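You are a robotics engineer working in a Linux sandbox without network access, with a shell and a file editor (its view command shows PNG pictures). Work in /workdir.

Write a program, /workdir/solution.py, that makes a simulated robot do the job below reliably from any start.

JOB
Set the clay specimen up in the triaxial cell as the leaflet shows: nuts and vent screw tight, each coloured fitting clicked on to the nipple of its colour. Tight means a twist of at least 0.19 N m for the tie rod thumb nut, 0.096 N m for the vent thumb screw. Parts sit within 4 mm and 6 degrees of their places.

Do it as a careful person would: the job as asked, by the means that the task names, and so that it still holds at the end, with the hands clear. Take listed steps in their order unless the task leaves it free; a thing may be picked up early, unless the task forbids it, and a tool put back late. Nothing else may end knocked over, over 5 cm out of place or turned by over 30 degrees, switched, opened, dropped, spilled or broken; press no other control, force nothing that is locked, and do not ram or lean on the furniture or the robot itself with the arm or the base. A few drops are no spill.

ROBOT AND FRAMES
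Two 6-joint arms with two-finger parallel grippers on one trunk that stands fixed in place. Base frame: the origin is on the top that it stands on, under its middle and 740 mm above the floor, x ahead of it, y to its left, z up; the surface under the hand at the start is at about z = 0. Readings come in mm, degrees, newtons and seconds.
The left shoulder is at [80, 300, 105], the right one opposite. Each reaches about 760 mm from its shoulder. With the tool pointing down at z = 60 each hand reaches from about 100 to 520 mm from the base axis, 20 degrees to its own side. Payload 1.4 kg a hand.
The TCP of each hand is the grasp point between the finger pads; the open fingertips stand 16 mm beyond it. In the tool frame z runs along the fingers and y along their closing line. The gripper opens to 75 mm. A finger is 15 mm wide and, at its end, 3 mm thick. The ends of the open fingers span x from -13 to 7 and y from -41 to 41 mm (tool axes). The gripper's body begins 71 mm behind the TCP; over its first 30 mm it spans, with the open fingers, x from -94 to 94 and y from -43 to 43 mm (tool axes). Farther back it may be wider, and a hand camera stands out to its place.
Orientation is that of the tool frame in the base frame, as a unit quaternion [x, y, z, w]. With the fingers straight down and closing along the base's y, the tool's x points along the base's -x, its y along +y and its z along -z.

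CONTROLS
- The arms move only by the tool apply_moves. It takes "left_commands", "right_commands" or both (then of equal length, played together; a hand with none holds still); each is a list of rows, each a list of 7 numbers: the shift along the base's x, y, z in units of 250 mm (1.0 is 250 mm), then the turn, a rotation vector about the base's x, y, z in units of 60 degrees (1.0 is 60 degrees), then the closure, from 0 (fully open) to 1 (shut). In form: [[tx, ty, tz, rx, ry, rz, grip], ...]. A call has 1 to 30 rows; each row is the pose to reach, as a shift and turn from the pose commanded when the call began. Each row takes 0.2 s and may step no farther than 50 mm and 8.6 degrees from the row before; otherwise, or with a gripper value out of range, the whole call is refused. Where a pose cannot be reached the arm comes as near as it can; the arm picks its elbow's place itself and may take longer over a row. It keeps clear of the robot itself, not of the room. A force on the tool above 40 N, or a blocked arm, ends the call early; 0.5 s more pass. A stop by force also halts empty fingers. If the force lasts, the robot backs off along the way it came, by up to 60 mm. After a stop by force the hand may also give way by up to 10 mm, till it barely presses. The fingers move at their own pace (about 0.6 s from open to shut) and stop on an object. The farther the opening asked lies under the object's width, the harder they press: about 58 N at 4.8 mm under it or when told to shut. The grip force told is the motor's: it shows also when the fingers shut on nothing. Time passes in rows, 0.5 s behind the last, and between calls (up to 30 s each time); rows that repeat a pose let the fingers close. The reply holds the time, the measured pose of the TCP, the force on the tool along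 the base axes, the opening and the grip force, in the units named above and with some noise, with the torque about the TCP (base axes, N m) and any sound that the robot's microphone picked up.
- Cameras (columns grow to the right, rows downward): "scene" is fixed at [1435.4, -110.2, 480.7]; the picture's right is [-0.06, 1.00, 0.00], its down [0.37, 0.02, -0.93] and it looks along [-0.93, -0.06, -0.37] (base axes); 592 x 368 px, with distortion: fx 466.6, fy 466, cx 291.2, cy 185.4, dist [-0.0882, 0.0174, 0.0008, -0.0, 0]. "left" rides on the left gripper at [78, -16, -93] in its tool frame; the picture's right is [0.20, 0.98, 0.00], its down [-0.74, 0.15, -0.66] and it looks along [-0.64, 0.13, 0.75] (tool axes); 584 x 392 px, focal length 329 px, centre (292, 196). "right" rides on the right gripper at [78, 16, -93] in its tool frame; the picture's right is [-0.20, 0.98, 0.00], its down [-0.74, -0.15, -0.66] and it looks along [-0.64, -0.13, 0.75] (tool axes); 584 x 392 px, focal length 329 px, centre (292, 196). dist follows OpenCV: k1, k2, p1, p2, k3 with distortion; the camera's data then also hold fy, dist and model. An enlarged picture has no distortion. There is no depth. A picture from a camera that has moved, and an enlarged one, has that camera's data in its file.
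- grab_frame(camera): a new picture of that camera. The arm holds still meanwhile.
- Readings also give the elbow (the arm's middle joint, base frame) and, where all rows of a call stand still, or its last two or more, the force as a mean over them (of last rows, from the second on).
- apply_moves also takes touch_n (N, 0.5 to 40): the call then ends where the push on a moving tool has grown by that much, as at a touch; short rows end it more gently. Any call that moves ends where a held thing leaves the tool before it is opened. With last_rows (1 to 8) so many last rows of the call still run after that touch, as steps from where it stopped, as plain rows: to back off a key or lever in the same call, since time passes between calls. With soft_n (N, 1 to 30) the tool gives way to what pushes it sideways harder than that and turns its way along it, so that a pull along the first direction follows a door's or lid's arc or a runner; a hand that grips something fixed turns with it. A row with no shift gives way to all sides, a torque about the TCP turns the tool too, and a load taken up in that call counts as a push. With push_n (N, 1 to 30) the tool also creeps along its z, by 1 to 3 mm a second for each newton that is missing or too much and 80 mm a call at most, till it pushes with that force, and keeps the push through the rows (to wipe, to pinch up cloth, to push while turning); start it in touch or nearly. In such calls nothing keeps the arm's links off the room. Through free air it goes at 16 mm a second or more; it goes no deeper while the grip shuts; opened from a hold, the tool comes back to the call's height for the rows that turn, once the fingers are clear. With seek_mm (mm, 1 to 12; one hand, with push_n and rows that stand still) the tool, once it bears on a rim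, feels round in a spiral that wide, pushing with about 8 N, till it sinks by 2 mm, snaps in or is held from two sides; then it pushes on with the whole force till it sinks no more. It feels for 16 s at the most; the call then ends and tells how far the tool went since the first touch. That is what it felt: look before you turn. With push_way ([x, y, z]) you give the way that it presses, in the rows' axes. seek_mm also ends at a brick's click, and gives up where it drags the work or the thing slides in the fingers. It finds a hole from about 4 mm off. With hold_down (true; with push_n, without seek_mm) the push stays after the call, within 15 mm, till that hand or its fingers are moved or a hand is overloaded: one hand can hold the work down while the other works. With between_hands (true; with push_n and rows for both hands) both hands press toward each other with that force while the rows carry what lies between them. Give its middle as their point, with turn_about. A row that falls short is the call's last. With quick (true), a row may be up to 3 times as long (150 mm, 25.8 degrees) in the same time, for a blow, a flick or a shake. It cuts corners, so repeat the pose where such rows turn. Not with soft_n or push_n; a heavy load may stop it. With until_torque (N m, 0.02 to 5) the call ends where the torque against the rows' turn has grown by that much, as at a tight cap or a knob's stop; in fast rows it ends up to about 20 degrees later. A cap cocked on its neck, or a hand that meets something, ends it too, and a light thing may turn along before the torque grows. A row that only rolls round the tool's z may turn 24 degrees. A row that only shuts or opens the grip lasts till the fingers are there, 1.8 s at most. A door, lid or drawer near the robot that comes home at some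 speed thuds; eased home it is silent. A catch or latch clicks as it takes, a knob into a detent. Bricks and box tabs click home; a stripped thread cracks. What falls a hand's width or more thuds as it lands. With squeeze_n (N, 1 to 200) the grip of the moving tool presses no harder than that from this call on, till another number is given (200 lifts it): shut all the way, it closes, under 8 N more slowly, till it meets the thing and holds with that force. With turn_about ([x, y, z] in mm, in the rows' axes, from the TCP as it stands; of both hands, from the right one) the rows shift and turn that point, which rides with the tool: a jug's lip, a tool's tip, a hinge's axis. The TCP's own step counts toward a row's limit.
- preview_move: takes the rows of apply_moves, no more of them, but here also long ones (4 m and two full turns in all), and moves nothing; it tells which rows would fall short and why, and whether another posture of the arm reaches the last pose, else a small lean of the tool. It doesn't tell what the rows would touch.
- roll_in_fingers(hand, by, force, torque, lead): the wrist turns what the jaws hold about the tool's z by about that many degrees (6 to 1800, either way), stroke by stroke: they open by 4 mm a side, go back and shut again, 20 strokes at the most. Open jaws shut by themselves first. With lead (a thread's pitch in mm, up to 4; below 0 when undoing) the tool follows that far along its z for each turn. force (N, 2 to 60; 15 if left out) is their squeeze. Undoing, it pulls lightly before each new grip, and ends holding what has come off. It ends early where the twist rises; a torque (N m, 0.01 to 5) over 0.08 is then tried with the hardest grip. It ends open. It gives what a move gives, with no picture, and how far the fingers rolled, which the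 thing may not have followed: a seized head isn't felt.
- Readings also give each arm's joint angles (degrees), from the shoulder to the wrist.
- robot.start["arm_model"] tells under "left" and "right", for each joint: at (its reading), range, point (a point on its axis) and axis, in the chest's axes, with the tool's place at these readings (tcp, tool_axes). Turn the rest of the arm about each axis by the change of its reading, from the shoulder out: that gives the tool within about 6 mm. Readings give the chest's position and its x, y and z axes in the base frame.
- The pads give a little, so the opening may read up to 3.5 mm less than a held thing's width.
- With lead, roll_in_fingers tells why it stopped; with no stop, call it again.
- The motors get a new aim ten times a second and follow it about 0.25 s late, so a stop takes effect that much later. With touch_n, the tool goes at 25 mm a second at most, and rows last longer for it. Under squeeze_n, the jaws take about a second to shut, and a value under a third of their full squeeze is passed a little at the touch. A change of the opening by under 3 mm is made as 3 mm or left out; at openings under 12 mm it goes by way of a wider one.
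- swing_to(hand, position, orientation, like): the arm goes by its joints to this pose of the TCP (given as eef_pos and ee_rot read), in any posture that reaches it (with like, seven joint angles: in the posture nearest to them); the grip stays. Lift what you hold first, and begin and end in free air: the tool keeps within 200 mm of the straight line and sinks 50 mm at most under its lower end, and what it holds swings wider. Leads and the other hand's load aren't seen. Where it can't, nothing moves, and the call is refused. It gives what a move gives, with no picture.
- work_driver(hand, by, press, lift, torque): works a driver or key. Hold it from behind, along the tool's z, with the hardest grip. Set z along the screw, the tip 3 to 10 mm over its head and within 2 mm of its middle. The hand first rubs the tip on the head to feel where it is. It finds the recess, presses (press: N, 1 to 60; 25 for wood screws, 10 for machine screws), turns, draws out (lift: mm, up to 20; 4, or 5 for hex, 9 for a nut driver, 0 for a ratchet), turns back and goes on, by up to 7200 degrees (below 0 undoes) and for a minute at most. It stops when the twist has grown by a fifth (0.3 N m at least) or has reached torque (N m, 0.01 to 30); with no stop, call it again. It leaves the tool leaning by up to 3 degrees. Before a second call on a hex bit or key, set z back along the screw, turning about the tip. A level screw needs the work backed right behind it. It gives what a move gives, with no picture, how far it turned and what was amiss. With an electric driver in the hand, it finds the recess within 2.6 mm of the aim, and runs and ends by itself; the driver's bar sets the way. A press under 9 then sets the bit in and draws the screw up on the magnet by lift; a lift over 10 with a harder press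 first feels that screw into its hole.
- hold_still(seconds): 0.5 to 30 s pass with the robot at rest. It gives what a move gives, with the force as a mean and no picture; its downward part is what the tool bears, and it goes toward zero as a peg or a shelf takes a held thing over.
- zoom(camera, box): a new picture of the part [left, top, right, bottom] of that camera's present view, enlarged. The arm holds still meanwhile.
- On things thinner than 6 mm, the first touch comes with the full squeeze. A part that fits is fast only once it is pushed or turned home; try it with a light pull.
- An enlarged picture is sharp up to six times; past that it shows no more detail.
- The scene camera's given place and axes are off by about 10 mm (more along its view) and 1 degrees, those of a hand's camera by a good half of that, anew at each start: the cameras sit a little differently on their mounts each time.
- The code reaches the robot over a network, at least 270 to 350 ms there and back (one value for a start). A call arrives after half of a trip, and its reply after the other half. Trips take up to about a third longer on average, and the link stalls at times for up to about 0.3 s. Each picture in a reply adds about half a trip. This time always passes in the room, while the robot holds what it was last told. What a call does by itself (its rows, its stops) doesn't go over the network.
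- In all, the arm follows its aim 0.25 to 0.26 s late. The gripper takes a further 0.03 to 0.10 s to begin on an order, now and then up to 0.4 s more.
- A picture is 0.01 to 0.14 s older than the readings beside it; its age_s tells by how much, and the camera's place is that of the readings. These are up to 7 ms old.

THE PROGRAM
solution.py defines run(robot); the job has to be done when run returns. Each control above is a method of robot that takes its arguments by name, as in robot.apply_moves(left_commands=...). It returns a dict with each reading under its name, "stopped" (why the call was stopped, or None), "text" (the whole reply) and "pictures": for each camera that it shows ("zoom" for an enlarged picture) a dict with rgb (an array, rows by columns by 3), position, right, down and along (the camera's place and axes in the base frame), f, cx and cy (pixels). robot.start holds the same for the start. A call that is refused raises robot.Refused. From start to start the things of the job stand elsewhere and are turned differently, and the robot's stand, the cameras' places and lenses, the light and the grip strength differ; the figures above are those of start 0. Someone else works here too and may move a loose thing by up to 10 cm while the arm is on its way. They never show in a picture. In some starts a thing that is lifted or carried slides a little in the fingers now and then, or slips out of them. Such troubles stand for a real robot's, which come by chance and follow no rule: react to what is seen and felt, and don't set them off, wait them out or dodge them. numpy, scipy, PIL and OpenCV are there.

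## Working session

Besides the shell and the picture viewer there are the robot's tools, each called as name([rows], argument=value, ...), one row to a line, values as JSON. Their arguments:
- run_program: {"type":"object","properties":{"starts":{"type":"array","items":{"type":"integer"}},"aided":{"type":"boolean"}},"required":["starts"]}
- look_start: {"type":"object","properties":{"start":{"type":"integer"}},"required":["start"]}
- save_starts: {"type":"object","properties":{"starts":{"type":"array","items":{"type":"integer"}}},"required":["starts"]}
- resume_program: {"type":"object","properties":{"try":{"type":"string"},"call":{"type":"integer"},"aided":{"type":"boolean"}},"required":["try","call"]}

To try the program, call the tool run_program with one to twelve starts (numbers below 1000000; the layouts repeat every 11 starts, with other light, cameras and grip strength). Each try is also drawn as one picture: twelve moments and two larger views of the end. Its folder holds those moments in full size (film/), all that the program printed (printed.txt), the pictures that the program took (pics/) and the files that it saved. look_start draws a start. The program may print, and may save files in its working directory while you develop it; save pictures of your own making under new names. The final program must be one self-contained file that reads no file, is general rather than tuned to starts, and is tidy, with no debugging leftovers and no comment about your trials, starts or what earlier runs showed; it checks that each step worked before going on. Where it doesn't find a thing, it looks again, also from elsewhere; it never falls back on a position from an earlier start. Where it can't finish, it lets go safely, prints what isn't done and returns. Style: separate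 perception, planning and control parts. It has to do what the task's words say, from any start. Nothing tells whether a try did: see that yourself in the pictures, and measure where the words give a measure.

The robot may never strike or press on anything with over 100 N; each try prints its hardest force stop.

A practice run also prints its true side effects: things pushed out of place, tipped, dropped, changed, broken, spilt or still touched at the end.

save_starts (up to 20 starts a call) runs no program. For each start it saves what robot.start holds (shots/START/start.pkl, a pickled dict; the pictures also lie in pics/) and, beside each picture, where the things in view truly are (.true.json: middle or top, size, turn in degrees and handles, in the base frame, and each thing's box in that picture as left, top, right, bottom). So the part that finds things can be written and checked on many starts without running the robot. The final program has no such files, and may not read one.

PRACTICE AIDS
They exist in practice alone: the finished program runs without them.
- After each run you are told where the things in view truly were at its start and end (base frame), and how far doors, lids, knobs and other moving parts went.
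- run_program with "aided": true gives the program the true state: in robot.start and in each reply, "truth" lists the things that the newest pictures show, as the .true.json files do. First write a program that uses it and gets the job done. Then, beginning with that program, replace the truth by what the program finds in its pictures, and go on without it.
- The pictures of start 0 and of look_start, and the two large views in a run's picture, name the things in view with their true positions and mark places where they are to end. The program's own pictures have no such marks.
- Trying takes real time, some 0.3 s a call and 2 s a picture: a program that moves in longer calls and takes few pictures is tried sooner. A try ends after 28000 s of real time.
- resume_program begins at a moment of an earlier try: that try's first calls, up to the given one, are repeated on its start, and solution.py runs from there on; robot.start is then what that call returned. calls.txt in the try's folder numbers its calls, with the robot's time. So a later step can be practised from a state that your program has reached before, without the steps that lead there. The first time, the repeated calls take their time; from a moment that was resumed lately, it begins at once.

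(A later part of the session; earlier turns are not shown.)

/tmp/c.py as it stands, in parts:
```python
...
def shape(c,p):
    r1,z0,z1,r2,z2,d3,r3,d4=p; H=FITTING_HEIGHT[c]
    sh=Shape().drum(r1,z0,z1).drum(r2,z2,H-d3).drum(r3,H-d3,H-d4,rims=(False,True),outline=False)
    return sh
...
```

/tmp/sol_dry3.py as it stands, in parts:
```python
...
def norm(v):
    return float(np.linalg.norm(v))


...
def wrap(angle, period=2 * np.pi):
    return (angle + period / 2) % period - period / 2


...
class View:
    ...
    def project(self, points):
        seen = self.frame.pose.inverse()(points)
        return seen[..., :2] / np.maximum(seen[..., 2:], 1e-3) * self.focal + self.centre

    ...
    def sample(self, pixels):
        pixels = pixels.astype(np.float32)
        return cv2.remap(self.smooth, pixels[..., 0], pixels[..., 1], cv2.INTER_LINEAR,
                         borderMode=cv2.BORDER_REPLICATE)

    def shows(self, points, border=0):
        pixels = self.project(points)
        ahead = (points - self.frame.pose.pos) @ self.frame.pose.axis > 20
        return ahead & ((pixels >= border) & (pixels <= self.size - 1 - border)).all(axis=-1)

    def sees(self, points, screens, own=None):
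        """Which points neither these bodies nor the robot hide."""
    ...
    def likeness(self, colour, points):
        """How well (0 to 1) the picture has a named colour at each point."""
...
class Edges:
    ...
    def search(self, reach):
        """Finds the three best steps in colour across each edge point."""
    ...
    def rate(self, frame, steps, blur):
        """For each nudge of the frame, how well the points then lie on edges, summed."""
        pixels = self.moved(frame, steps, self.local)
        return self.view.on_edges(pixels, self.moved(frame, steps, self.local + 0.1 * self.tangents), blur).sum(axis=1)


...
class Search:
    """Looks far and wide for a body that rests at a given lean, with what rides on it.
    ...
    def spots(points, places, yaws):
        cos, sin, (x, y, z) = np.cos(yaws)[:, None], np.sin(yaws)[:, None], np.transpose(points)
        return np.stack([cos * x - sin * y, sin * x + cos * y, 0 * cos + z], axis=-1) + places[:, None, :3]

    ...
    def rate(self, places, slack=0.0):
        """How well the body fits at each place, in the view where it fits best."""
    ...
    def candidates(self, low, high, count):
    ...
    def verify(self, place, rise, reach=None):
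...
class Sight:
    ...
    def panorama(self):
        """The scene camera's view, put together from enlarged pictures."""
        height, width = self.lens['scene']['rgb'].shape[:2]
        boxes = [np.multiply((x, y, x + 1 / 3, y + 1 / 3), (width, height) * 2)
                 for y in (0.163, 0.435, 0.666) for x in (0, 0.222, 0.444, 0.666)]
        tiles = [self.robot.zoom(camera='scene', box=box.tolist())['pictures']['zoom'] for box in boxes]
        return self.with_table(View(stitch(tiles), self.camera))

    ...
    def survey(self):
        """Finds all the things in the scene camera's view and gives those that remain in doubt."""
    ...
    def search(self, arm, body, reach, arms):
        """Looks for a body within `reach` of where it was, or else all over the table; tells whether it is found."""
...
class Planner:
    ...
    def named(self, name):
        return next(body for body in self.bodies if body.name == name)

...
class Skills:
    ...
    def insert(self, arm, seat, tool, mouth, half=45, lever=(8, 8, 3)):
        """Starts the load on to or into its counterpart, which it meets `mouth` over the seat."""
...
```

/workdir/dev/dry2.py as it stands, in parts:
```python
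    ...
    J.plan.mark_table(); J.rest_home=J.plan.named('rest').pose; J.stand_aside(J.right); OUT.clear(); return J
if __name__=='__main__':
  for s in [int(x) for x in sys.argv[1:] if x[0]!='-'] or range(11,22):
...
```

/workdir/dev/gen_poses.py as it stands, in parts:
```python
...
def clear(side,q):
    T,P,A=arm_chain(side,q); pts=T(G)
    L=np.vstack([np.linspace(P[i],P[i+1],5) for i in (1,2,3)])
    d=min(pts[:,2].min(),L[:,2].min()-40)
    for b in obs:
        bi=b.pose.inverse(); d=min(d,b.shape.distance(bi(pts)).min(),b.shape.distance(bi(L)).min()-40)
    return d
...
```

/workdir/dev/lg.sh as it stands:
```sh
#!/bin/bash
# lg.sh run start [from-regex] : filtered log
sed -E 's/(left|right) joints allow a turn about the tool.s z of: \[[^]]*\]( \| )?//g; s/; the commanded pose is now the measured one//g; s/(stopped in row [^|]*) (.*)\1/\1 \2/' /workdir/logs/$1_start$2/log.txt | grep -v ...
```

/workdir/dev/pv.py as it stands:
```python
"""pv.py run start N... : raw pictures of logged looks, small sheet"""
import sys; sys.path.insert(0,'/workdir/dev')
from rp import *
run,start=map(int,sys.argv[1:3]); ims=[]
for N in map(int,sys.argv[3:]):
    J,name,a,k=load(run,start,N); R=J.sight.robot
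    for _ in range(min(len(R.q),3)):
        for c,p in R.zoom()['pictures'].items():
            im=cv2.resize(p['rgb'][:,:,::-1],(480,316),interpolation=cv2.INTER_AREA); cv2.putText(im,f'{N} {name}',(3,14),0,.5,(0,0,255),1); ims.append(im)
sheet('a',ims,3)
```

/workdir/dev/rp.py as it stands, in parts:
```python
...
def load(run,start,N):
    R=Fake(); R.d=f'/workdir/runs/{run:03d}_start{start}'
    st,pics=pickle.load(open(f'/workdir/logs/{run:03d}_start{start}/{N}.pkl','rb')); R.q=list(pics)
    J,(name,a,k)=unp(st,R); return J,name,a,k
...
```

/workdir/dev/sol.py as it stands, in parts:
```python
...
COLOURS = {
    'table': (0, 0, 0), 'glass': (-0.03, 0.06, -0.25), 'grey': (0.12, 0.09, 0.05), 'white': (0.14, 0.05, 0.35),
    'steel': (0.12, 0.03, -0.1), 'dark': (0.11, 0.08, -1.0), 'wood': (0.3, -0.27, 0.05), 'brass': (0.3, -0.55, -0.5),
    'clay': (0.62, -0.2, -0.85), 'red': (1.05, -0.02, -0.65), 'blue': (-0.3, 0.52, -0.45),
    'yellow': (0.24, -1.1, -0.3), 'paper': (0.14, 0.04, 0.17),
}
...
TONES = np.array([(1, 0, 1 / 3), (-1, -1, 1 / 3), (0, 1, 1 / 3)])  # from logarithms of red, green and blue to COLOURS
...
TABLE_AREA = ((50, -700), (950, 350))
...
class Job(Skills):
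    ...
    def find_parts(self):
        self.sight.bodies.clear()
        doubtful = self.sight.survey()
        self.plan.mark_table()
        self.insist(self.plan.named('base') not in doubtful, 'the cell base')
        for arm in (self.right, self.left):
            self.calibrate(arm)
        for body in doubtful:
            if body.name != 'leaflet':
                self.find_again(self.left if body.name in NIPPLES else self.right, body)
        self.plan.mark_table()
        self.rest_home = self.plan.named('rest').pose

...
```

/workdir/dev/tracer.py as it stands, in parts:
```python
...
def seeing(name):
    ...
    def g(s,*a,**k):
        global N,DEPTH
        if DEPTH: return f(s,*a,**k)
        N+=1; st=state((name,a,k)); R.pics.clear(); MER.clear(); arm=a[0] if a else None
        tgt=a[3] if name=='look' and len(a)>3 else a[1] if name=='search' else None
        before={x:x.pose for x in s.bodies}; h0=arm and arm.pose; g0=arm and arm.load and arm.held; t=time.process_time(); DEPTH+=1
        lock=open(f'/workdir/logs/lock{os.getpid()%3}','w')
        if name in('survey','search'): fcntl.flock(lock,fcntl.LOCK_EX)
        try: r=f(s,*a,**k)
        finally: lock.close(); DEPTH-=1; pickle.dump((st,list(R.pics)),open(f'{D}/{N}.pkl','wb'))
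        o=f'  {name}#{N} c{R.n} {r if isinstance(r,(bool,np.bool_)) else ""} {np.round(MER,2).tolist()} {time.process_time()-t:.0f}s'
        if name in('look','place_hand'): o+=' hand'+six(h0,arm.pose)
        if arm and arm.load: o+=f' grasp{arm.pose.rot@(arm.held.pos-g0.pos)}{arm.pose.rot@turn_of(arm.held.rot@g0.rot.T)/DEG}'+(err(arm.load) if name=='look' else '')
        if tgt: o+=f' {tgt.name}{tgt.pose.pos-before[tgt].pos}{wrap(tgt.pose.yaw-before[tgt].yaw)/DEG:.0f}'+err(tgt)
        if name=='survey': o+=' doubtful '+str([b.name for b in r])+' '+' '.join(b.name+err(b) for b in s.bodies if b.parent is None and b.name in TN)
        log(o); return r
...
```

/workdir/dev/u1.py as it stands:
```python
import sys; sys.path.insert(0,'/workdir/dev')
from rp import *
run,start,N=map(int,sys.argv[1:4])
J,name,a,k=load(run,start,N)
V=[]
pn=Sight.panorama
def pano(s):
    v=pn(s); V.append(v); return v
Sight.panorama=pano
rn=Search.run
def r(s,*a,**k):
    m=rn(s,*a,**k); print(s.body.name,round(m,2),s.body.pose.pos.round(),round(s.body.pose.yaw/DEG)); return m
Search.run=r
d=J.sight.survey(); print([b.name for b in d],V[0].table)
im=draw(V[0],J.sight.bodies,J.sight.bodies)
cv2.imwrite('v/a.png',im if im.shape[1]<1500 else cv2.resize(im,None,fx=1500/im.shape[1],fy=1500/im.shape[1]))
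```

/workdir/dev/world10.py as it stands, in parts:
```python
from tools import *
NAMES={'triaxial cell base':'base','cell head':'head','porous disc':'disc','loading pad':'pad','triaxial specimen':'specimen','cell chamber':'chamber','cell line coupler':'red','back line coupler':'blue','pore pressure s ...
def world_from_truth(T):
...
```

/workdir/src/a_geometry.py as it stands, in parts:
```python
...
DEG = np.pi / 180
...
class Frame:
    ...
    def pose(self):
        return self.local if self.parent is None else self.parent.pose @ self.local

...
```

View /workdir/v/a.png

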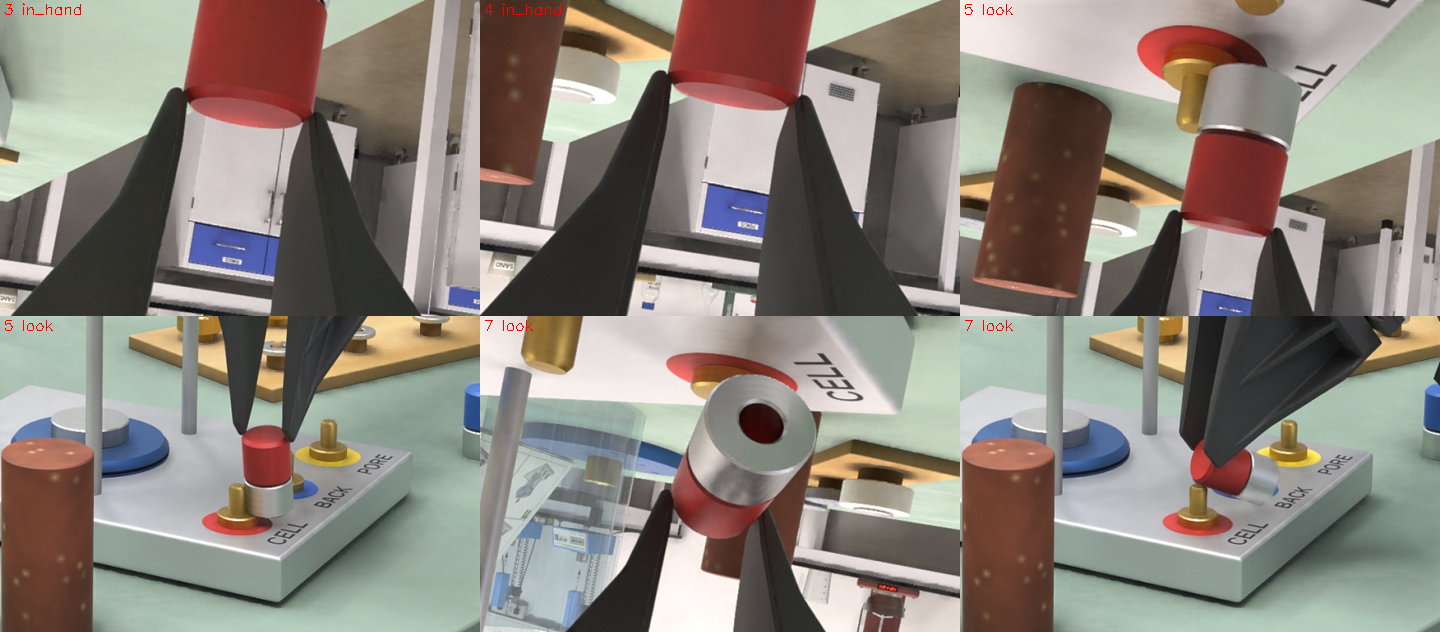

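```bash
cd /workdir; cat > /tmp/sl.py <<'EOF'
import re,glob,numpy as np
for f in sorted(glob.glob('/workdir/logs/06[345]_*/log.txt')):
    out=[];cur='';k=0
    for l in open(f):
        m=re.search(r'close_on (\S+).* True',l)
        if m: cur=m[1];k=0
        m=re.search(r'(in_hand|look)#(\d+).*grasp\[([^\]]*)\]\[([^\]]*)\]',l)
        if m:
            k+=1; d=np.array(m[3].split(),float); t=np.array(m[4].split(),float)
            if np.linalg.norm(d)>2.6 or np.linalg.norm(t)>6: out.append(f'{cur}#{m[2]}/{k}:{np.hypot(*d[:2]):.0f},{d[2]:.0f},{np.linalg.norm(t):.0f}°')
        if 'slipped' in l: out.append(cur+':OUT')
    if out: print(f.split('/')[-2][-3:],*out)
EOF
python3 /tmp/sl.py
```

```text
330 specimen#32/1:3,-1,2° washer#73/3:2,2,3° vent#127/2:3,-2,3°
331 specimen#32/1:3,1,0°
332 chamber#55/3:3,0,1° washer#73/2:3,2,0° ram#134/1:5,0,4° ram#136/2:3,2,5°
333 blue#7/1:3,-16,16° blue#8/2:2,-0,8°
334 disc#38/1:3,1,0° washer#73/3:3,-1,1° nut#98/3:4,-1,2° ram#140/1:6,-0,5° ram#143/3:3,1,3°
335 specimen#18/1:3,1,1° washer#72/2:2,5,5° washer#73/3:1,-4,4° washer#76/1:2,-2,8° washer#78/2:1,-6,1° vent#122/1:3,1,5° vent#124/2:3,-0,4°
336 specimen#18/1:3,0,0° chamber#54/2:4,1,2° chamber#55/3:6,1,2° washer#66/2:1,3,5° washer#67/3:1,-3,5° washer#70/1:3,-2,6° washer#72/2:3,3,1° washer#73/3:4,-0,2°
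337 washer#68/2:0,-1,8°
338 specimen#33/2:3,-1,1° chamber#54/2:2,2,1° washer#71/1:1,-5,9° washer#73/2:1,4,2° washer#74/3:0,2,8° washer#77/1:1,-1,7° washer#80/3:2,1,8° nut#86/3:3,-1,1° vent#133/3:2,-1,6° ram#153/1:3,0,2°
339 pad#21/1:3,-0,3° washer#75/3:3,-1,1°
341 specimen#32/1:3,-0,2° washer#76/1:3,-2,6° nut:OUT
342 chamber#69/2:2,2,1° chamber#70/3:3,-0,1° washer#82/1:0,-1,6° washer#84/2:1,1,7° washer#97/3:0,-2,7°
343 washer#70/1:2,-2,3° washer#76/1:2,-4,7° washer#78/2:0,3,2° washer#79/3:2,1,7° ram#139/1:4,-1,3°
344 chamber#57/3:4,-1,2°
345 chamber#57/3:3,0,1° vent#131/1:2,3,3° vent#133/2:3,1,1° ram#149/1:5,0,4° ram#151/2:4,2,5°
346 washer#74/2:4,6,5° washer#75/3:4,-4,5°
347 chamber#54/2:3,1,1° chamber#55/3:6,2,2° washer#66/2:2,-3,1° washer#76/1:2,-2,5° washer#78/2:1,-3,1° washer#79/3:1,-4,3°
348 specimen:OUT specimen#21/1:3,-0,2° washer#69/2:1,1,8° washer#76/3:3,-0,1° ram#143/2:4,1,1°
349 chamber#54/2:3,2,1° chamber#55/3:4,-1,2° washer#67/3:3,-1,2° washer#73/3:3,-3,3° washer#83/2:9,-4,2° washer#85/4:1,3,1° washer#89/2:3,2,1° washer#90/3:4,0,1°
351 ram#25/5:3,-0,1° disc#33/1:3,-1,2° specimen:OUT
352 chamber#54/2:3,1,3° head:OUT nut:OUT
354 specimen:OUT
355 specimen#19/2:4,-1,3° pad#22/2:2,-2,1° washer#93/14:3,-0,2° nut#101/1:5,2,1°
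356 chamber#54/2:3,-1,1° chamber#55/3:6,4,2° nut#104/4:0,1,7° vent#145/12:4,1,7° vent#146/13:4,-1,6° vent#150/3:4,1,7° vent#152/5:3,1,2° vent#155/7:4,-0,5° vent#157/9:4,0,4° vent#158/10:3,-1,1° vent#159/11:3,1,4° vent#160/12:5,1,5° vent#161/13:5,-2,2° vent#162/14:4,-1,1° vent#164/15:2,3,2°
357 specimen#36/5:0,-4,0° chamber#58/3:11,2,3°
359 chamber#55/3:3,-1,1°
360 red#3/1:2,2,2° red#4/2:2,3,1° red#5/3:1,4,10° red#7/5:2,1,7° chamber:OUT specimen#38/2:7,-1,7° ram#170/2:3,-2,3°
361 chamber#54/2:3,1,1° vent#127/1:3,0,3°
362 specimen:OUT
```

```bash
cd /workdir; for r in 064_start348 064_start351 064_start341 064_start342; do echo == $r; grep -B5 -A7 -m1 -E 'left the tool|slipped' logs/$r/log.txt | cut -c1-150; done; grep -B8 -A3 'in_hand#7 ' logs/063_start333/log.txt | cut -c1-150
```

```text
== 064_start348
  at r[587.4  -7.6 107.2] miss[-0.6  1.7  0.5] c225 w56.2 
  look#19 c228 True [0.99] 0s hand[ 0.7 -0.6  0.5][ 0.   0.3 -0.2] specimen[-0.5  0.2 -0.1]0E[-4.6  1.4 -0.1]
  settle 0.7 -0.6,1.3,1.2 -0.3,0.9,-0.1 -0.1,0.7,0.0
  shut 37.4 miss[ 1.2  0.1 -1.2] F5.4
  close_on specimen az6 t55 True
  call234 t356 stopped in row 8 (right hand): the held thing left the tool
  !!! the specimen slipped out of the fingers park>fetch>line>follow>play>pause>feel_load 
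## park('specimen',) try1 t358 c235 real386
  at r[588.2 -11.7 108. ] miss[ 0.7 -2.6  1.4] c238 w55.9 
  look#20 c241 True [0.62] 0s hand[ 1.6  1.7 -0.3][-0.5  0.2 -0.2] specimen[-0.9 -2.4 -0. ]0E[-4.4  2.  -0.1]
  settle 2.4 ,1.3 0.0,0.8,0.9 0.0,-0.1,-1.6 -0.0,-0.1,-2.7 -0.0,-0.5,-2.4
  shut 37.2 miss[ 0.2 -0.2 -2.5] F5.4
  close_on specimen az6 t55 True
== 064_start351
  look#38 c409 True [0.85] 1s hand[-0.1 -1.6 -1.1][ 0.  -0.5 -0.3] specimen[-2.1 -2.9 -0.4]0E[-3.1 -1.1 -0.4]
  settle 0.9 -0.7,-0.5,-0.6 -0.6,-0.4,-2.1 0.0,0.2,-0.8
  shut 37.8 miss[ 0.3  0.6 -1.1] F6.0
  close_on specimen az42 t47 True
  in_hand#39 c416  [0.99] 0s grasp[ 1.5  1.5 -0.2][ 0.4 -0.1 -0. ]
  call417 t653 stopped in row 5 (right hand): the held thing left the tool
  !!! the specimen slipped out of the fingers pile>install>put_on_pile>stack>go>travel>follow>play>pause>feel_load 
## pile('specimen', 46.0) try1 t655 c418 real700
  at r[336.9  15.5 106.9] miss[ 0.7  0.1 -0.9] c421 w55.7 
  look#40 c424 False [0.22] 2s hand[0. 0. 0.][0. 0. 0.] specimen[0. 0. 0.]0E[-93.3 -98.9  19. ]
  close_on specimen az42 t47 False
  at r[226.4 -83.3 123. ] miss[0.3 0.4 1.5] c426 w74.6 
  search#41 c440 False [0.81] 5s specimen[0. 0. 0.]0E[-93.3 -98.9  19. ]
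== 064_start341
  look#106 c994 True [0.87] 1s hand[ 6.4 -2.9 -0.9][ 0.1  0.1 -0.6] nut[ 1.  -0.7  0.2]0E[ 3.4 -1.4  0.2]
  settle 1.6 4 0.1,-0.5,-1.5 -0.0,-1.0,-1.9 -0.3,-1.2,-2.0 -0.0,-0.3,-1.6
  shut 25.5 miss[-0.7  0.1 -1.4] F17.1
  close_on nut az102 t42 True
  in_hand#107 c1003  [0.95] 0s grasp[ 0.3 -0.6 -0.3][ 1.9 -0.1 -0. ]
  call1004 t1595 stopped in row 5 (right hand): the held thing left the tool
  !!! the nut slipped out of the fingers start_nut>install>put_screw>start_on>go>travel>follow>play>pause>feel_load 
## start_nut(2,) try1 t1597 c1005 real1702
  at r[210.1 -13.5 127.2] miss[ 0.2 -0.5 -1.2] c1008 w74.9 
  search#108 c1022 True [0.85] 3s nut[-24.1 -78.1   8. ]-121E[ 4.5  0.  -5. ]
  at r[214.9 -52.9  63.7] miss[-0.1  1.1  1.6] c1024 w42.1 
  look#109 c1027 False [0.39] 1s hand[0. 0. 0.][0. 0. 0.] nut[0. 0. 0.]0E[ 4.5  0.  -5. ]
  close_on nut az60 t42 False
== 064_start342
  press 0 miss[-0.2 -0.1  0.2] F[ 1.5 -2.2  1.9] tilt40/40 
  released red at [497.5 -86.6  26.5] off[-0.   0.3  0. ] t144
## connect('blue',) try0 t146 c90 real178
  at l[440.5  80.6  67.8] miss[-0.3 -1.7  0.3] c92 w40.0 
  look#6 c95 True [0.96] 1s hand[1.2 1.4 0.4][0.2 0.4 0.3] blue[-1.4  0.5 -0.1]-0E[-44.1 162.3 -27.1]
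  settle 0.7 1.6 -0.3,0.8,-1.6 -0.2,0.7,-1.5 -0.4,0.4,-1.3 -0.5,-0.2,-0.5
  shut 19.8 miss[-0.4 -0.9 -0.4] F59.1
  close_on blue az-30 t28 True
  in_hand#7 c104  [0.69] 1s grasp[  3.   -1.  -15.8][ -5.7 -14.5  -0.1]
  !!! the blue cannot go to its seat as it is held connect>way_to>azimuth 
## connect('blue',) try1 t169 c104 real199
  !!! the blue cannot go to its seat as it is held connect>way_to>azimuth 
```

```bash
cd /workdir; W=175 dev/lg.sh 065 352 "## pile_disc(38" "## return_rest" | grep -E '##|look|released|press 0|left' | tail -32
```

```text
  look#25 c293 True [0.85] 1s hand[-1.6 -1.1  0.3][ 0.  -0.9  0.3] disc[-0.5  0.1 -0.3]-0
  look#28 c310 True [0.92] 1s hand[-1.1 -1.8 -0.8][-0.3 -0.2  0.2] grasp[0.  0.  0.1][ 0.4 -0.7  0. ]
  look#29 c326 True [0.91] 0s hand[0.1 1.  0.5][ 0.  -0.2  0.3] grasp[-0.1 -0.   0. ][-0.2 -0.1 -0. ]
  press 0 miss[1.6 0.6 0.8] F[-0.2  0.2 -0.6] tilt41/40 
  released disc at [ 444.7 -112.5   38. ] off[1.6 0.6 0. ] t525
  left 0.7,-1.3,-3.5 -0.4,-1.6,-4.3 0.5,-0.6,-1.8 2.0,-0.9,2.0 1.4,-0.9,0.0 0.6,-0.8,0.4 0.2,-0.2,0.9 0.9,-0.6,0.1
  look#30 c348 True [1.0] 1s hand[-0.7 -0.2 -0.8][-0.2  0.2 -0.3] disc[-0.8 -0.6 -0.4]0
## pile('specimen', 46.0) try0 t536 c348 real664
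  look#31 c353 True [0.82] 0s hand[-0.1  0.4 -1.7][-0.2 -0.4  0.1] specimen[ 1.5 -0.8 -0.2]0
  look#34 c372 True [0.94] 1s hand[-0.9 -1.  -0.8][-0.2 -0.2  0.3] grasp[-0.3  0.2  0.2][ 0.1  0.3 -0. ]
  look#35 c388 True [0.92] 1s hand[0.  0.7 1.8][0.  0.1 0.3] grasp[ 0.1  0.  -0.3][ 0.1 -0.1 -0. ]
  press 0 miss[ 1.6 -0.2  0.9] F[ 0.2  0.4 -0.3] tilt47/47 
  released specimen at [ 444.9 -113.2   46. ] off[ 1.6 -0.2  0. ] t607
  left 0.8,-0.7,-3.3 1.7,-0.6,-5.5 0.2,-0.6,-1.8 1.3,-0.9,0.5 0.8,-0.1,0.9 0.4,-2.2,0.4 -0.2,1.1,-0.3 -0.1,0.1,0.1
  look#36 c414 True [0.95] 1s hand[ 0.4 -0.3 -1.2][-0.1  0.1 -0.4] specimen[-0.6  0.1  0.5]-0
## pile_disc(122.0,) try0 t619 c414 real743
  look#37 c419 True [0.97] 1s hand[-0.5 -1.1  1. ][ 0.2 -1.8  0.4] disc[ 1.3 -0.1 -0.2]-0
  look#40 c436 True [0.95] 1s hand[-0.2 -1.  -0.6][-0.3 -0.1  0.3] grasp[-0.5  0.2  0.1][ 0.1 -0.1  0. ]
  look#41 c452 True [0.94] 0s hand[0.9 0.9 1.2][ 0.3 -0.4  0.2] grasp[ 0.1 -0.1  0.1][ 0.  -0.4 -0. ]
  press 0 miss[ 2.4 -0.3  1.2] F[-0.9  0.8  0.6] tilt47/46 
  released disc at [ 447.7 -112.8  122. ] off[ 2.4 -0.3  0. ] t685
  left 0.9,-1.0,-3.5 0.5,-2.2,-5.6 -0.2,-0.3,-2.2 0.2,0.1,-1.5 1.3,0.3,3.2 1.2,0.1,0.9 0.7,-0.1,1.3 0.5,0.5,-0.3
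  look#42 c473 True [0.96] 1s hand[ 0.1 -0.3 -0.8][-0.5  0.4 -0.2] disc[-0.5 -0.4  0.4]-0
## pile('pad', 130.0) try0 t697 c473 real818
  look#43 c478 True [0.92] 1s hand[-0.1 -0.6 -0.6][ 0.2 -0.3  0.3] pad[-2.2 -0.1  0.8]-0
  look#46 c493 True [0.91] 1s hand[-0.1 -0.4 -0.2][-0.3 -0.1  0.4] grasp[ 0.1 -0.1  0.1][ 0.1  0.8 -0. ]
  look#47 c509 True [0.85] 1s hand[0.2 0.4 0.5][ 0.1 -0.4  0.2] grasp[ 0.4  0.2 -0.1][-0.2  0.1 -0. ]
  press 0 miss[2.  0.3 0.9] F[-1.7 -0.5  0.5] tilt44/43 
  released pad at [ 446.9 -112.1  130. ] off[2.  0.3 0. ] t751
  left 0.8,-1.1,-3.2 0.7,-1.8,-6.2 0.5,-0.7,-2.9 0.4,-1.0,0.5 1.6,0.3,0.4 1.5,1.0,2.3 -0.2,0.6,1.7 -0.4,-0.4,0.8
  look#48 c530 True [0.97] 1s hand[-0.1 -0.5 -1.7][-0.3  0.2 -0.3] pad[-0.2 -0.8 -0. ]-0
## return_rest() try0 t763 c530 real884
```

```bash
cd /workdir; ls runs/065_start352 runs/065_start352/film | head -30; W=230 dev/lg.sh 065 352 "## pile_disc(122" "## return_rest" | grep -E 'settle|press 1.5' | tail -7; for f in logs/06[45]_*/log.txt; do grep -E 'released (disc|specimen|pad) at .* (38|46|122|130)\. ' $f | sed 's/.*off\[\([^]]*\)\].*/\1/' | awk '{printf "%s,%s  ",$1,$2}'; echo; done | grep . | head -30
```

```text
runs/065_start352:
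calls.txt
film
film.png
pics
printed.txt
solution.py

runs/065_start352/film:
00_0s.png
01_56s.png
02_110s.png
03_215s.png
04_333s.png
05_530s.png
06_725s.png
07_897s.png
08_1104s.png
09_1521s.png
10_1885s.png
11_2295s.png
  settle 1.5 -0.3,-3.0,-3.7 0.5,-1.9,-2.9 -0.1,0.1,-1.5
  settle 0.7 0.4,-0.2 0.3,-0.1,0.1 0.7,-0.4,0.4 0.3,-0.5,0.0 0.9,-0.1,0.2
  press 1.5 miss[ 2.3 -0.   0.9] F[-0.3 -0.2  2.7] tilt47/46 0.5,-0.8,-0.5 0.8,-0.8,-0.1 0.7,-0.8,-0.3 0.9,-0.4,1.2 1.7,0.1,2.8
  settle 1.8 -1.7 0.4,0.2,-1.9 0.2,-0.1,-1.7 0.2,-0.1,-1.7 -0.1,-0.4,-1.8
  settle 1.2 0.6,-1.1,0.1
  settle 0.9 .3,-0.9 1.3,1.1,-0.2 -0.1,0.2,0.0 -0.8,-0.4,0.0 -0.5,0.4,0.7
  press 1.5 miss[1.7 0.2 0.4] F[ 0.1 -0.1  2. ] tilt43/43 -0.3,-0.2,0.1 -0.6,-0.4,-0.2 0.1,0.0,-0.2 0.5,0.3,0.5 1.6,0.4,2.1
0.8,-0.5  1.2,0.  1.3,0.1  0.5,0.2  
0.3,-0.9  1.4,-0.1  -0.1,0.1  -0.1,0.7  
0.7,-0.4  1.2,0.4  0.6,0.7  1.2,0.4  
1.5,0.3  -0.8,-0.1  0.9,-0.5  1.2,0.6  
0.2,-0.5  0.3,0.7  1.1,1.  0.2,0.4  
0.5,0.4  0.2,0.5  0.7,0.2  0.8,0.5  
0.6,-0.1  1.8,0.2  1.1,0.9  -0.3,0.7  
-1.1,-0.7  1.2,0.9  -0.1,0.6  0.7,-0.1  
0.3,-0.  1.5,0.7  -0.3,1.1  -0.3,0.1  
-0.5,-0.1  1.2,0.2  0.6,0.2  0.9,-0.  
-0.1,0.1  
1.6,0.6  1.6,-0.2  2.4,-0.3  2.,0.3  
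0.3,1.  
0.4,-0.1  0.2,0.3  0.4,-0.3  0.3,-0.2  
-0.6,-0.5  -1.4,-0.7  -0.6,-0.2  1.3,1.1  
0.6,0.  1.1,-0.7  0.5,-0.1  0.6,-0.2  
0.2,0.1  0.8,-0.2  0.5,0.8  -0.5,0.1  
0.2,-0.3  1.,0.6  -0.2,-0.4  -0.9,-0.4  
0.,0.2  -1.6,-0.5  0.4,0.1  -0.,-0.2  
```

```bash
cd /workdir; export OMP_NUM_THREADS=1; timeout 300 python3 dev/u1.py 65 356 1 | head -3; python3 - <<'EOF'
import cv2
im=cv2.imread('/workdir/v/a.png'); cv2.imwrite('/workdir/v/b.png',cv2.resize(im[400:760,300:850],None,fx=1.3,fy=1.3))
EOF
python3 dev/pv.py 65 356 57 60
```

```text
head 0.59 [ 641. -375.    0.] -104
specimen 0.81 [595. -16.  -1.] 0
base 0.61 [ 419. -122.    1.] 152
```

View /workdir/v/b.png

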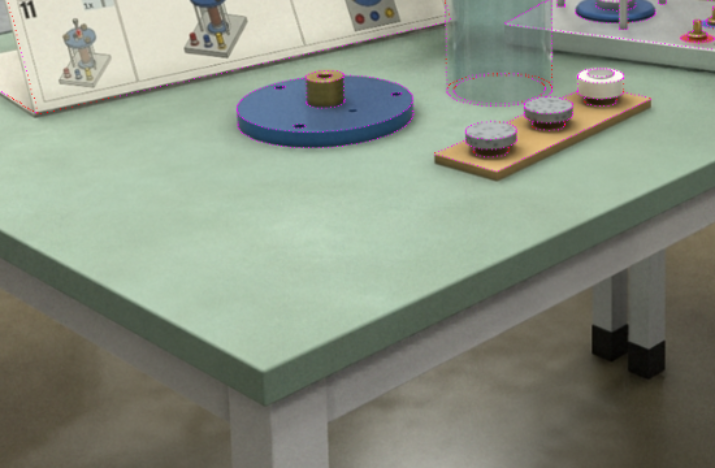

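View /workdir/v/a.png

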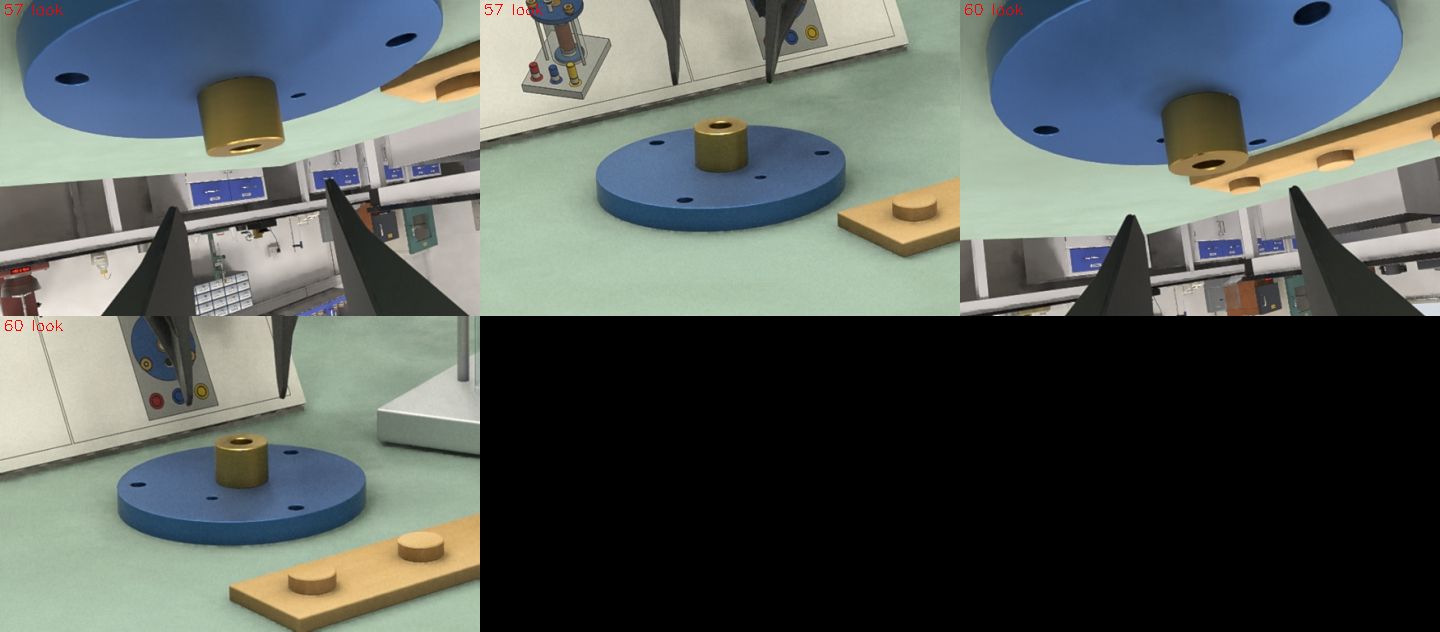

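```bash
cd /workdir; export OMP_NUM_THREADS=1; cat > /tmp/u3.py <<'EOF'
import sys; sys.path.insert(0,'/workdir/dev')
from rp import *
J,name,a,k=load(65,353,1)
rn=Search.run
def r(s,*a,**k):
    if s.body.name=='leaflet':
        v=s.views[0]; pl=np.array([[439,-520,0,126*DEG]])
        print('rate',s.rate(pl),'verify',s.verify(pl[0],0)[0],s.body.pose.pos,s.body.pose.yaw/DEG)
        pl=np.array([[*s.body.pose.pos,s.body.pose.yaw]])
        for c,p in s.patches.items():
            P=s.spots(p,pl,pl[:,3])[0]; print(c,v.likeness(c,P).round(1)); px=v.project(P); print((np.log((v.sample(px[None])[0]+8)/(v.table+8))@TONES)[v.shows(P)][::3].round(2).tolist())
        c=s.candidates(*TABLE_AREA,6); print(np.c_[c,s.rate(c)].round(2))
        sys.exit()
    return rn(s,*a,**k)
Search.run=r
J.sight.survey()
EOF
timeout 200 python3 /tmp/u3.py; ls logs | grep -c start; ls logs/*/1.pkl | cut -d/ -f2 | cut -d_ -f1 | sort | uniq -c | tr '\n' ' '; sed -n 1,334p src/a_geometry.py | grep -n "def \|^class " | tr '\n' ';' | sed 's/  */ /g' | cut -c1-2600
```

```text
rate [0.53] verify 0.6273560240194983 [ 439.14 -522.25    0.  ] 127.37246778799754
paper [0.1 1.  0.  1.  0.  0.  1.  0.9 1.  0.5 0.6 0.8 0.1 0.3 0.9 1.  0.8 0.5 0.9 0.  0. ]
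[[0.14, 0.03, -0.29], [-0.16, 0.42, -0.81], [0.14, 0.04, 0.05], [0.14, 0.04, -0.09], [0.15, 0.03, -0.18], [0.13, 0.04, 0.0]]
table [0.7 0.6 0.6 0.7 0.5 0.2 0.9 0.9 0.  0. ]
[[-0.0, -0.01, -0.18], [0.0, -0.01, -0.17], [0.01, 0.0, -0.1]]
[[ 384.88  182.76    0.      5.85    0.71]
 [  96.89  370.44    0.      2.28    0.7 ]
 [ 448.95 -532.39    0.      2.8     0.7 ]
 [  98.05  327.32    0.      2.44    0.69]
 [ 217.06  244.45    0.      2.28    0.69]
 [ 407.72  160.52    0.      5.88    0.68]]
43
     10 062      11 063      11 064      11 065 18:def rot_x(a):;23:def rot_y(a):;28:def rot_z(a):;33:def rot_of(vector):;37:def turn_of(rot):;41:def norm(v):;45:def unit(v):;49:def wrap(angle, period=2 * np.pi):;53:def heading(angle):;57:def bearing(v):;61:def ring(radius, height, at=(0, 0), count=8):;65:def column(foot, top):;69:def grid(*axes):;73:def turn_between(a, b):;79:class Pose:;82: def __init__(self, rot=None, pos=(0, 0, 0)):;86: def __matmul__(self, other):;89: def __call__(self, points):;92: def inverse(self):;95: def shifted(self, shift):;98: def turned(self, turn, about):;102: def nudged(self, step):;106: def step_to(self, other):;112: def axis(self):;116: def yaw(self):;120: def lean(self):;124:def upright(pos, yaw=0.0):;128:def between(a, b, share):;133:def apart(a, b):;138:class Frame:;141: def __init__(self, local, parent=None):;145: def pose(self):;148: def chain(self):;151: def attach(self, parent):;156: def place(self, pose):;160:class Shape:;163: def __init__(self, opaque=True, turns=False):;174: def paint(self, colour, points):;178: def drum(self, radius, foot, top, at=(0, 0), rims=(True, True), bore=0.0, outline=True):;187: def rim(self, radius, height, at=(0, 0)):;191: def block(self, corners):;198: def box(self, low, high, edges=True):;205: def edge_points(self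, eye, focal, spacing):;209: def count(length, middle, least, most):;232: def hides(self, eye, points, grow):;256: def distance(self, points):;270: def skin(self):;284: def bounds(self):;288: def middle(self):;292: def extent(self):;295: def gap(self, points, limit):;302:class Body(Frame):;305: def __init__(self, name, shape, local, parent=None):;312: def middle(self):;316: def at_home(self):;320: def tipped(self):;324: def footprint(self):;328: def family(self, bodies):;333:class Trouble(Exception):;
```

```bash
cd /workdir; export OMP_NUM_THREADS=1; cat > dev/sv2.py <<'EOF'
"""survey on logged panoramas against the layouts' truth: sv2.py part parts [run_start...]"""
import sys,glob,time; sys.path.insert(0,'/workdir/dev')
from rp import *
TN={'base':'cell base','specimen':'specimen','pad':'pad','chamber':'chamber','head':'head','ram':'ram','red':'cell line','blue':'back line','yellow':'sensor','leaflet':'leaflet'}
def truth(l):
    T={}
    for f in glob.glob(f'/workdir/shots/{l}/pics/*.true.json'):
        d=json.load(open(f))
        for t in (d if isinstance(d,list) else d['things']): T[t['name']]=t
    return T
M={}
rn=Search.run
def r(s,*a,**k):
    m=rn(s,*a,**k); M[s.body.name]=m; return m
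Search.run=r
def report(J,s,d):
    T=truth(s%11); E={}; o=[]
    for n,tn in TN.items():
        t=next((t for k,t in T.items() if tn in k),None)
        if t:
            b=J.plan.named(n); E[n]=(b.pose((0,-27.5*(n=='base'),0))-t['centre'])[:2]
            yaw=next(v for k,v in t.items() if 'turn' in k or 'yaw' in k)
            if n in('head','base','leaflet') and abs(wrap(b.pose.yaw-yaw*DEG))>5*DEG: o.append(f'YAW {n} {wrap(b.pose.yaw-yaw*DEG)/DEG:.0f}')
    off=np.median(list(E.values()),axis=0)
    o+=[f'OFF {n} {(e-off).round()}' for n,e in E.items() if norm(e-off)>(16 if n=='leaflet' else 6)]
    return f"{off.round()} {[b.name for b in d] or ''} "+' '.join(f'{n}:{m:.2f}' for n,m in M.items() if m<.58)+' '+' '.join(o)
if __name__=='__main__':
  L=sys.argv[3:] or sorted(f.split('/')[-2] for f in glob.glob('/workdir/logs/*/1.pkl'))
  for name in L[int(sys.argv[1])::int(sys.argv[2])]:
    run,s=int(name[:3]),int(name.split('start')[1]); t=time.process_time()
    try: J=load(run,s,1)[0]
    except Exception as e: print(name,'unloadable'); continue
    J.sight.bodies.clear(); d=J.sight.survey(*[J.plan.arms][:J.sight.survey.__code__.co_argcount-1]); print(s,f'{time.process_time()-t:.0f}s',report(J,s,d),flush=True)
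EOF
python3 - <<'EOF'
import json,glob
d=json.load(open(glob.glob('/workdir/shots/0/pics/*scene*.true.json')[0])); print(type(d), (d if isinstance(d,list) else d['things'])[0])
EOF
(timeout 560 python3 dev/sv2.py 0 2 > /tmp/sv_a.txt 2>&1 &); timeout 560 python3 dev/sv2.py 1 2 > /tmp/sv_b.txt 2>&1; sleep 15; cat /tmp/sv_a.txt /tmp/sv_b.txt | sort -n | cut -c1-160
```

```text
<class 'dict'> {'name': 'triaxial cell base', 'centre': [466.0, -96.0, 99.0], 'size': [160.0, 215.0, 198.0], 'yaw': 136.0, 'tilt': 0, 'foot_top_z': [0.0, 198.0], 'box': [261, 153, 374, 270]}
22 11s [-4. -1.]   OFF ram [ 6. -1.]
26 9s [-4. -2.]   OFF ram [6. 1.]
29 10s [-3. -0.]   
110 11s [-1. -1.]  chamber:0.56 
111 11s [-3. -2.]   
119 11s [-4. -0.]  base:0.55 OFF ram [ 7. -1.]
120 12s [-3.  1.]  leaflet:0.57 
221 19s [-2.  2.] ['chamber'] chamber:0.46 
223 11s [-2.  3.]  red:0.53 
230 10s [-4. -4.]   OFF ram [7. 2.]
330 11s [-2. -3.]  tray:0.57 chamber:0.58 OFF ram [6. 2.]
331 10s [-4.  0.]   
332 11s [-3. -1.]   
333 11s [0. 1.]  red:0.54 
334 11s [-3.  1.]   
335 10s [-4. -1.]   
336 10s [-2. -0.]  yellow:0.51 
337 10s [-2.  1.]  head:0.54 yellow:0.49 
338 10s [-3. -2.]   
339 10s [-3. -1.]   
340 10s [-2.  2.]  red:0.53 
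341 11s [-3. -2.]   
342 12s [9. 4.]   
343 11s [-2. -1.]   
344 11s [-2.  1.]   
345 11s [-3.  1.]   
346 12s [-4.  1.]   OFF ram [ 6. -2.]
347 11s [-1.  1.]  yellow:0.48 
348 14s [-3.  1.]  yellow:0.52 
349 11s [-1.  4.]   
350 10s [-4. -2.]   OFF ram [7. 1.]
351 11s [-3. -1.]   
352 11s [-3.  3.]  chamber:0.58 
353 25s [-14.   3.] ['leaflet', 'red'] leaflet:0.32 yellow:0.48 red:0.30 OFF red [  25. -817.] OFF yellow [ 33. -32.]
354 11s [-1.  9.]   OFF ram [ 0. -9.]
355 10s [-2. -0.]   
356 10s [-1.  1.]   YAW head 120
357 11s [-2.  2.]   
358 14s [-2. -1.] ['red'] yellow:0.53 red:0.12 OFF red [ 330. -236.]
359 11s [-3.  4.]   
360 11s [-1.  1.]   
361 11s [-4.  0.]   OFF ram [ 7. -1.]
362 11s [-3.  1.]   
```

```bash
cd /workdir; export OMP_NUM_THREADS=1; cat > dev/col.py <<'EOF'
"""tones of the parts' patches in the logged panoramas (state taken from the step after the survey)"""
import sys,glob; sys.path.insert(0,'/workdir/dev')
from rp import *
C={};L={}
for f in sorted(glob.glob('/workdir/logs/06[2-9]*/1.pkl')):
    name=f.split('/')[-2]; run,s=int(name[:3]),int(name.split('start')[1])
    if s in(353,358): continue
    J=load(run,s,1)[0]; K=load(run,s,2)[0]
    J.sight.camera=K.sight.camera; v=J.sight.panorama(); B=K.sight.bodies
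    for b in B:
        for c,p in b.shape.patches:
            P=b.pose(p); P=P[v.sees(P,[o for o in B if o is not b])&v.shows(P)]
            if len(P):
                t=np.log((v.sample(v.project(P)[None])[0]+8)/(v.table+8))@TONES
                C.setdefault((b.name,c),[]).append(np.median(t,axis=0)); L.setdefault((b.name,c),[]).append(v.likeness(c,P).mean())
for k,t in C.items():
    t=np.array(t); print(*k,COLOURS[k[1]],'med',np.median(t,0),'lo',np.percentile(t,3,0),'hi',np.percentile(t,97,0),'like',np.percentile(L[k],(3,50)))
EOF
timeout 500 python3 dev/col.py | sed 's/  */ /g'
```

```text
head blue (-0.3, 0.52, -0.45) med [-0.22 0.46 -0.41] lo [-0.26 0.38 -0.54] hi [-0.12 0.5 -0.27] like [0.43 0.71]
head brass (0.3, -0.55, -0.5) med [ 0.18 -0.37 -0.48] lo [ 0.14 -0.5 -0.97] hi [ 0.31 -0.29 -0.13] like [0.21 0.43]
specimen clay (0.62, -0.2, -0.85) med [ 0.57 -0.16 -0.93] lo [ 0.53 -0.18 -0.98] hi [ 0.59 -0.13 -0.88] like [0.63 0.72]
base yellow (0.24, -1.1, -0.3) med [ 0.24 -0.81 -0.11] lo [ 0.19 -1.04 -0.17] hi [ 0.27 -0.56 -0.04] like [0.34 0.55]
base blue (-0.3, 0.52, -0.45) med [-0.19 0.47 -0.38] lo [-0.33 0.23 -0.63] hi [-0. 0.61 -0.28] like [0.26 0.54]
base red (1.05, -0.02, -0.65) med [ 1.05 0.01 -0.48] lo [ 0.75 -0.01 -0.54] hi [ 1.14 0.03 -0.3 ] like [0.44 0.63]
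base grey (0.12, 0.09, 0.05) med [0.12 0.1 0.03] lo [ 0.1 0.08 -0.09] hi [0.13 0.11 0.15] like [0.63 0.94]
leaflet paper (0.14, 0.04, 0.17) med [0.13 0.05 0.2 ] lo [ 0.09 0.03 -0. ] hi [0.15 0.1 0.37] like [0.49 0.76]
leaflet table (0, 0, 0) med [ 0.01 0. -0.03] lo [-0. -0.01 -0.26] hi [0.03 0.01 0.12] like [0.41 0.81]
rest wood (0.3, -0.27, 0.05) med [ 0.3 -0.25 0.05] lo [ 0.27 -0.28 0.02] hi [ 0.31 -0.24 0.07] like [0.85 0.96]
disc grey (0.12, 0.09, 0.05) med [0.1 0.13 0.11] lo [0.09 0.12 0.07] hi [0.1 0.14 0.14] like [0.68 0.71]
pad white (0.14, 0.05, 0.35) med [0.12 0.1 0.38] lo [0.08 0.04 0.28] hi [0.14 0.15 0.48] like [0.19 0.71]
tray wood (0.3, -0.27, 0.05) med [ 0.29 -0.25 -0. ] lo [ 0.27 -0.28 -0.03] hi [ 0.31 -0.23 0.05] like [0.78 0.85]
nut brass (0.3, -0.55, -0.5) med [ 0.28 -0.35 -0.41] lo [ 0.2 -0.43 -0.55] hi [ 0.32 -0.2 -0.27] like [0.28 0.51]
washer steel (0.12, 0.03, -0.1) med [ 0.16 0.03 -0.14] lo [ 0.15 -0.02 -0.28] hi [ 0.19 0.05 -0.04] like [0.4 0.6]
ram steel (0.12, 0.03, -0.1) med [ 0.13 -0.04 -0.19] lo [ 0.1 -0.11 -0.28] hi [ 0.16 0.01 -0.14] like [0.19 0.32]
vent screw dark (0.11, 0.08, -1.0) med [ 0.1 0.07 -0.71] lo [ 0.07 0.05 -0.83] hi [ 0.14 0.1 -0.58] like [0.23 0.47]
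yellow yellow (0.24, -1.1, -0.3) med [ 0.24 -1.14 -0.45] lo [ 0.11 -1.22 -0.53] hi [ 0.25 -0.48 0.11] like [0.23 0.8 ]
red red (1.05, -0.02, -0.65) med [ 1.07 -0.01 -0.83] lo [ 0.79 -0.17 -0.91] hi [ 1.13 0.03 -0.25] like [0.36 0.81]
blue blue (-0.3, 0.52, -0.45) med [-0.38 0.6 -0.66] lo [-0.41 0.52 -0.76] hi [-0.24 0.62 -0.15] like [0.58 0.67]
chamber glass (-0.03, 0.06, -0.25) med [-0.02 0.05 -0.25] lo [-0.04 0.02 -0.44] hi [ 0.01 0.09 -0.16] like [0.42 0.79]
```

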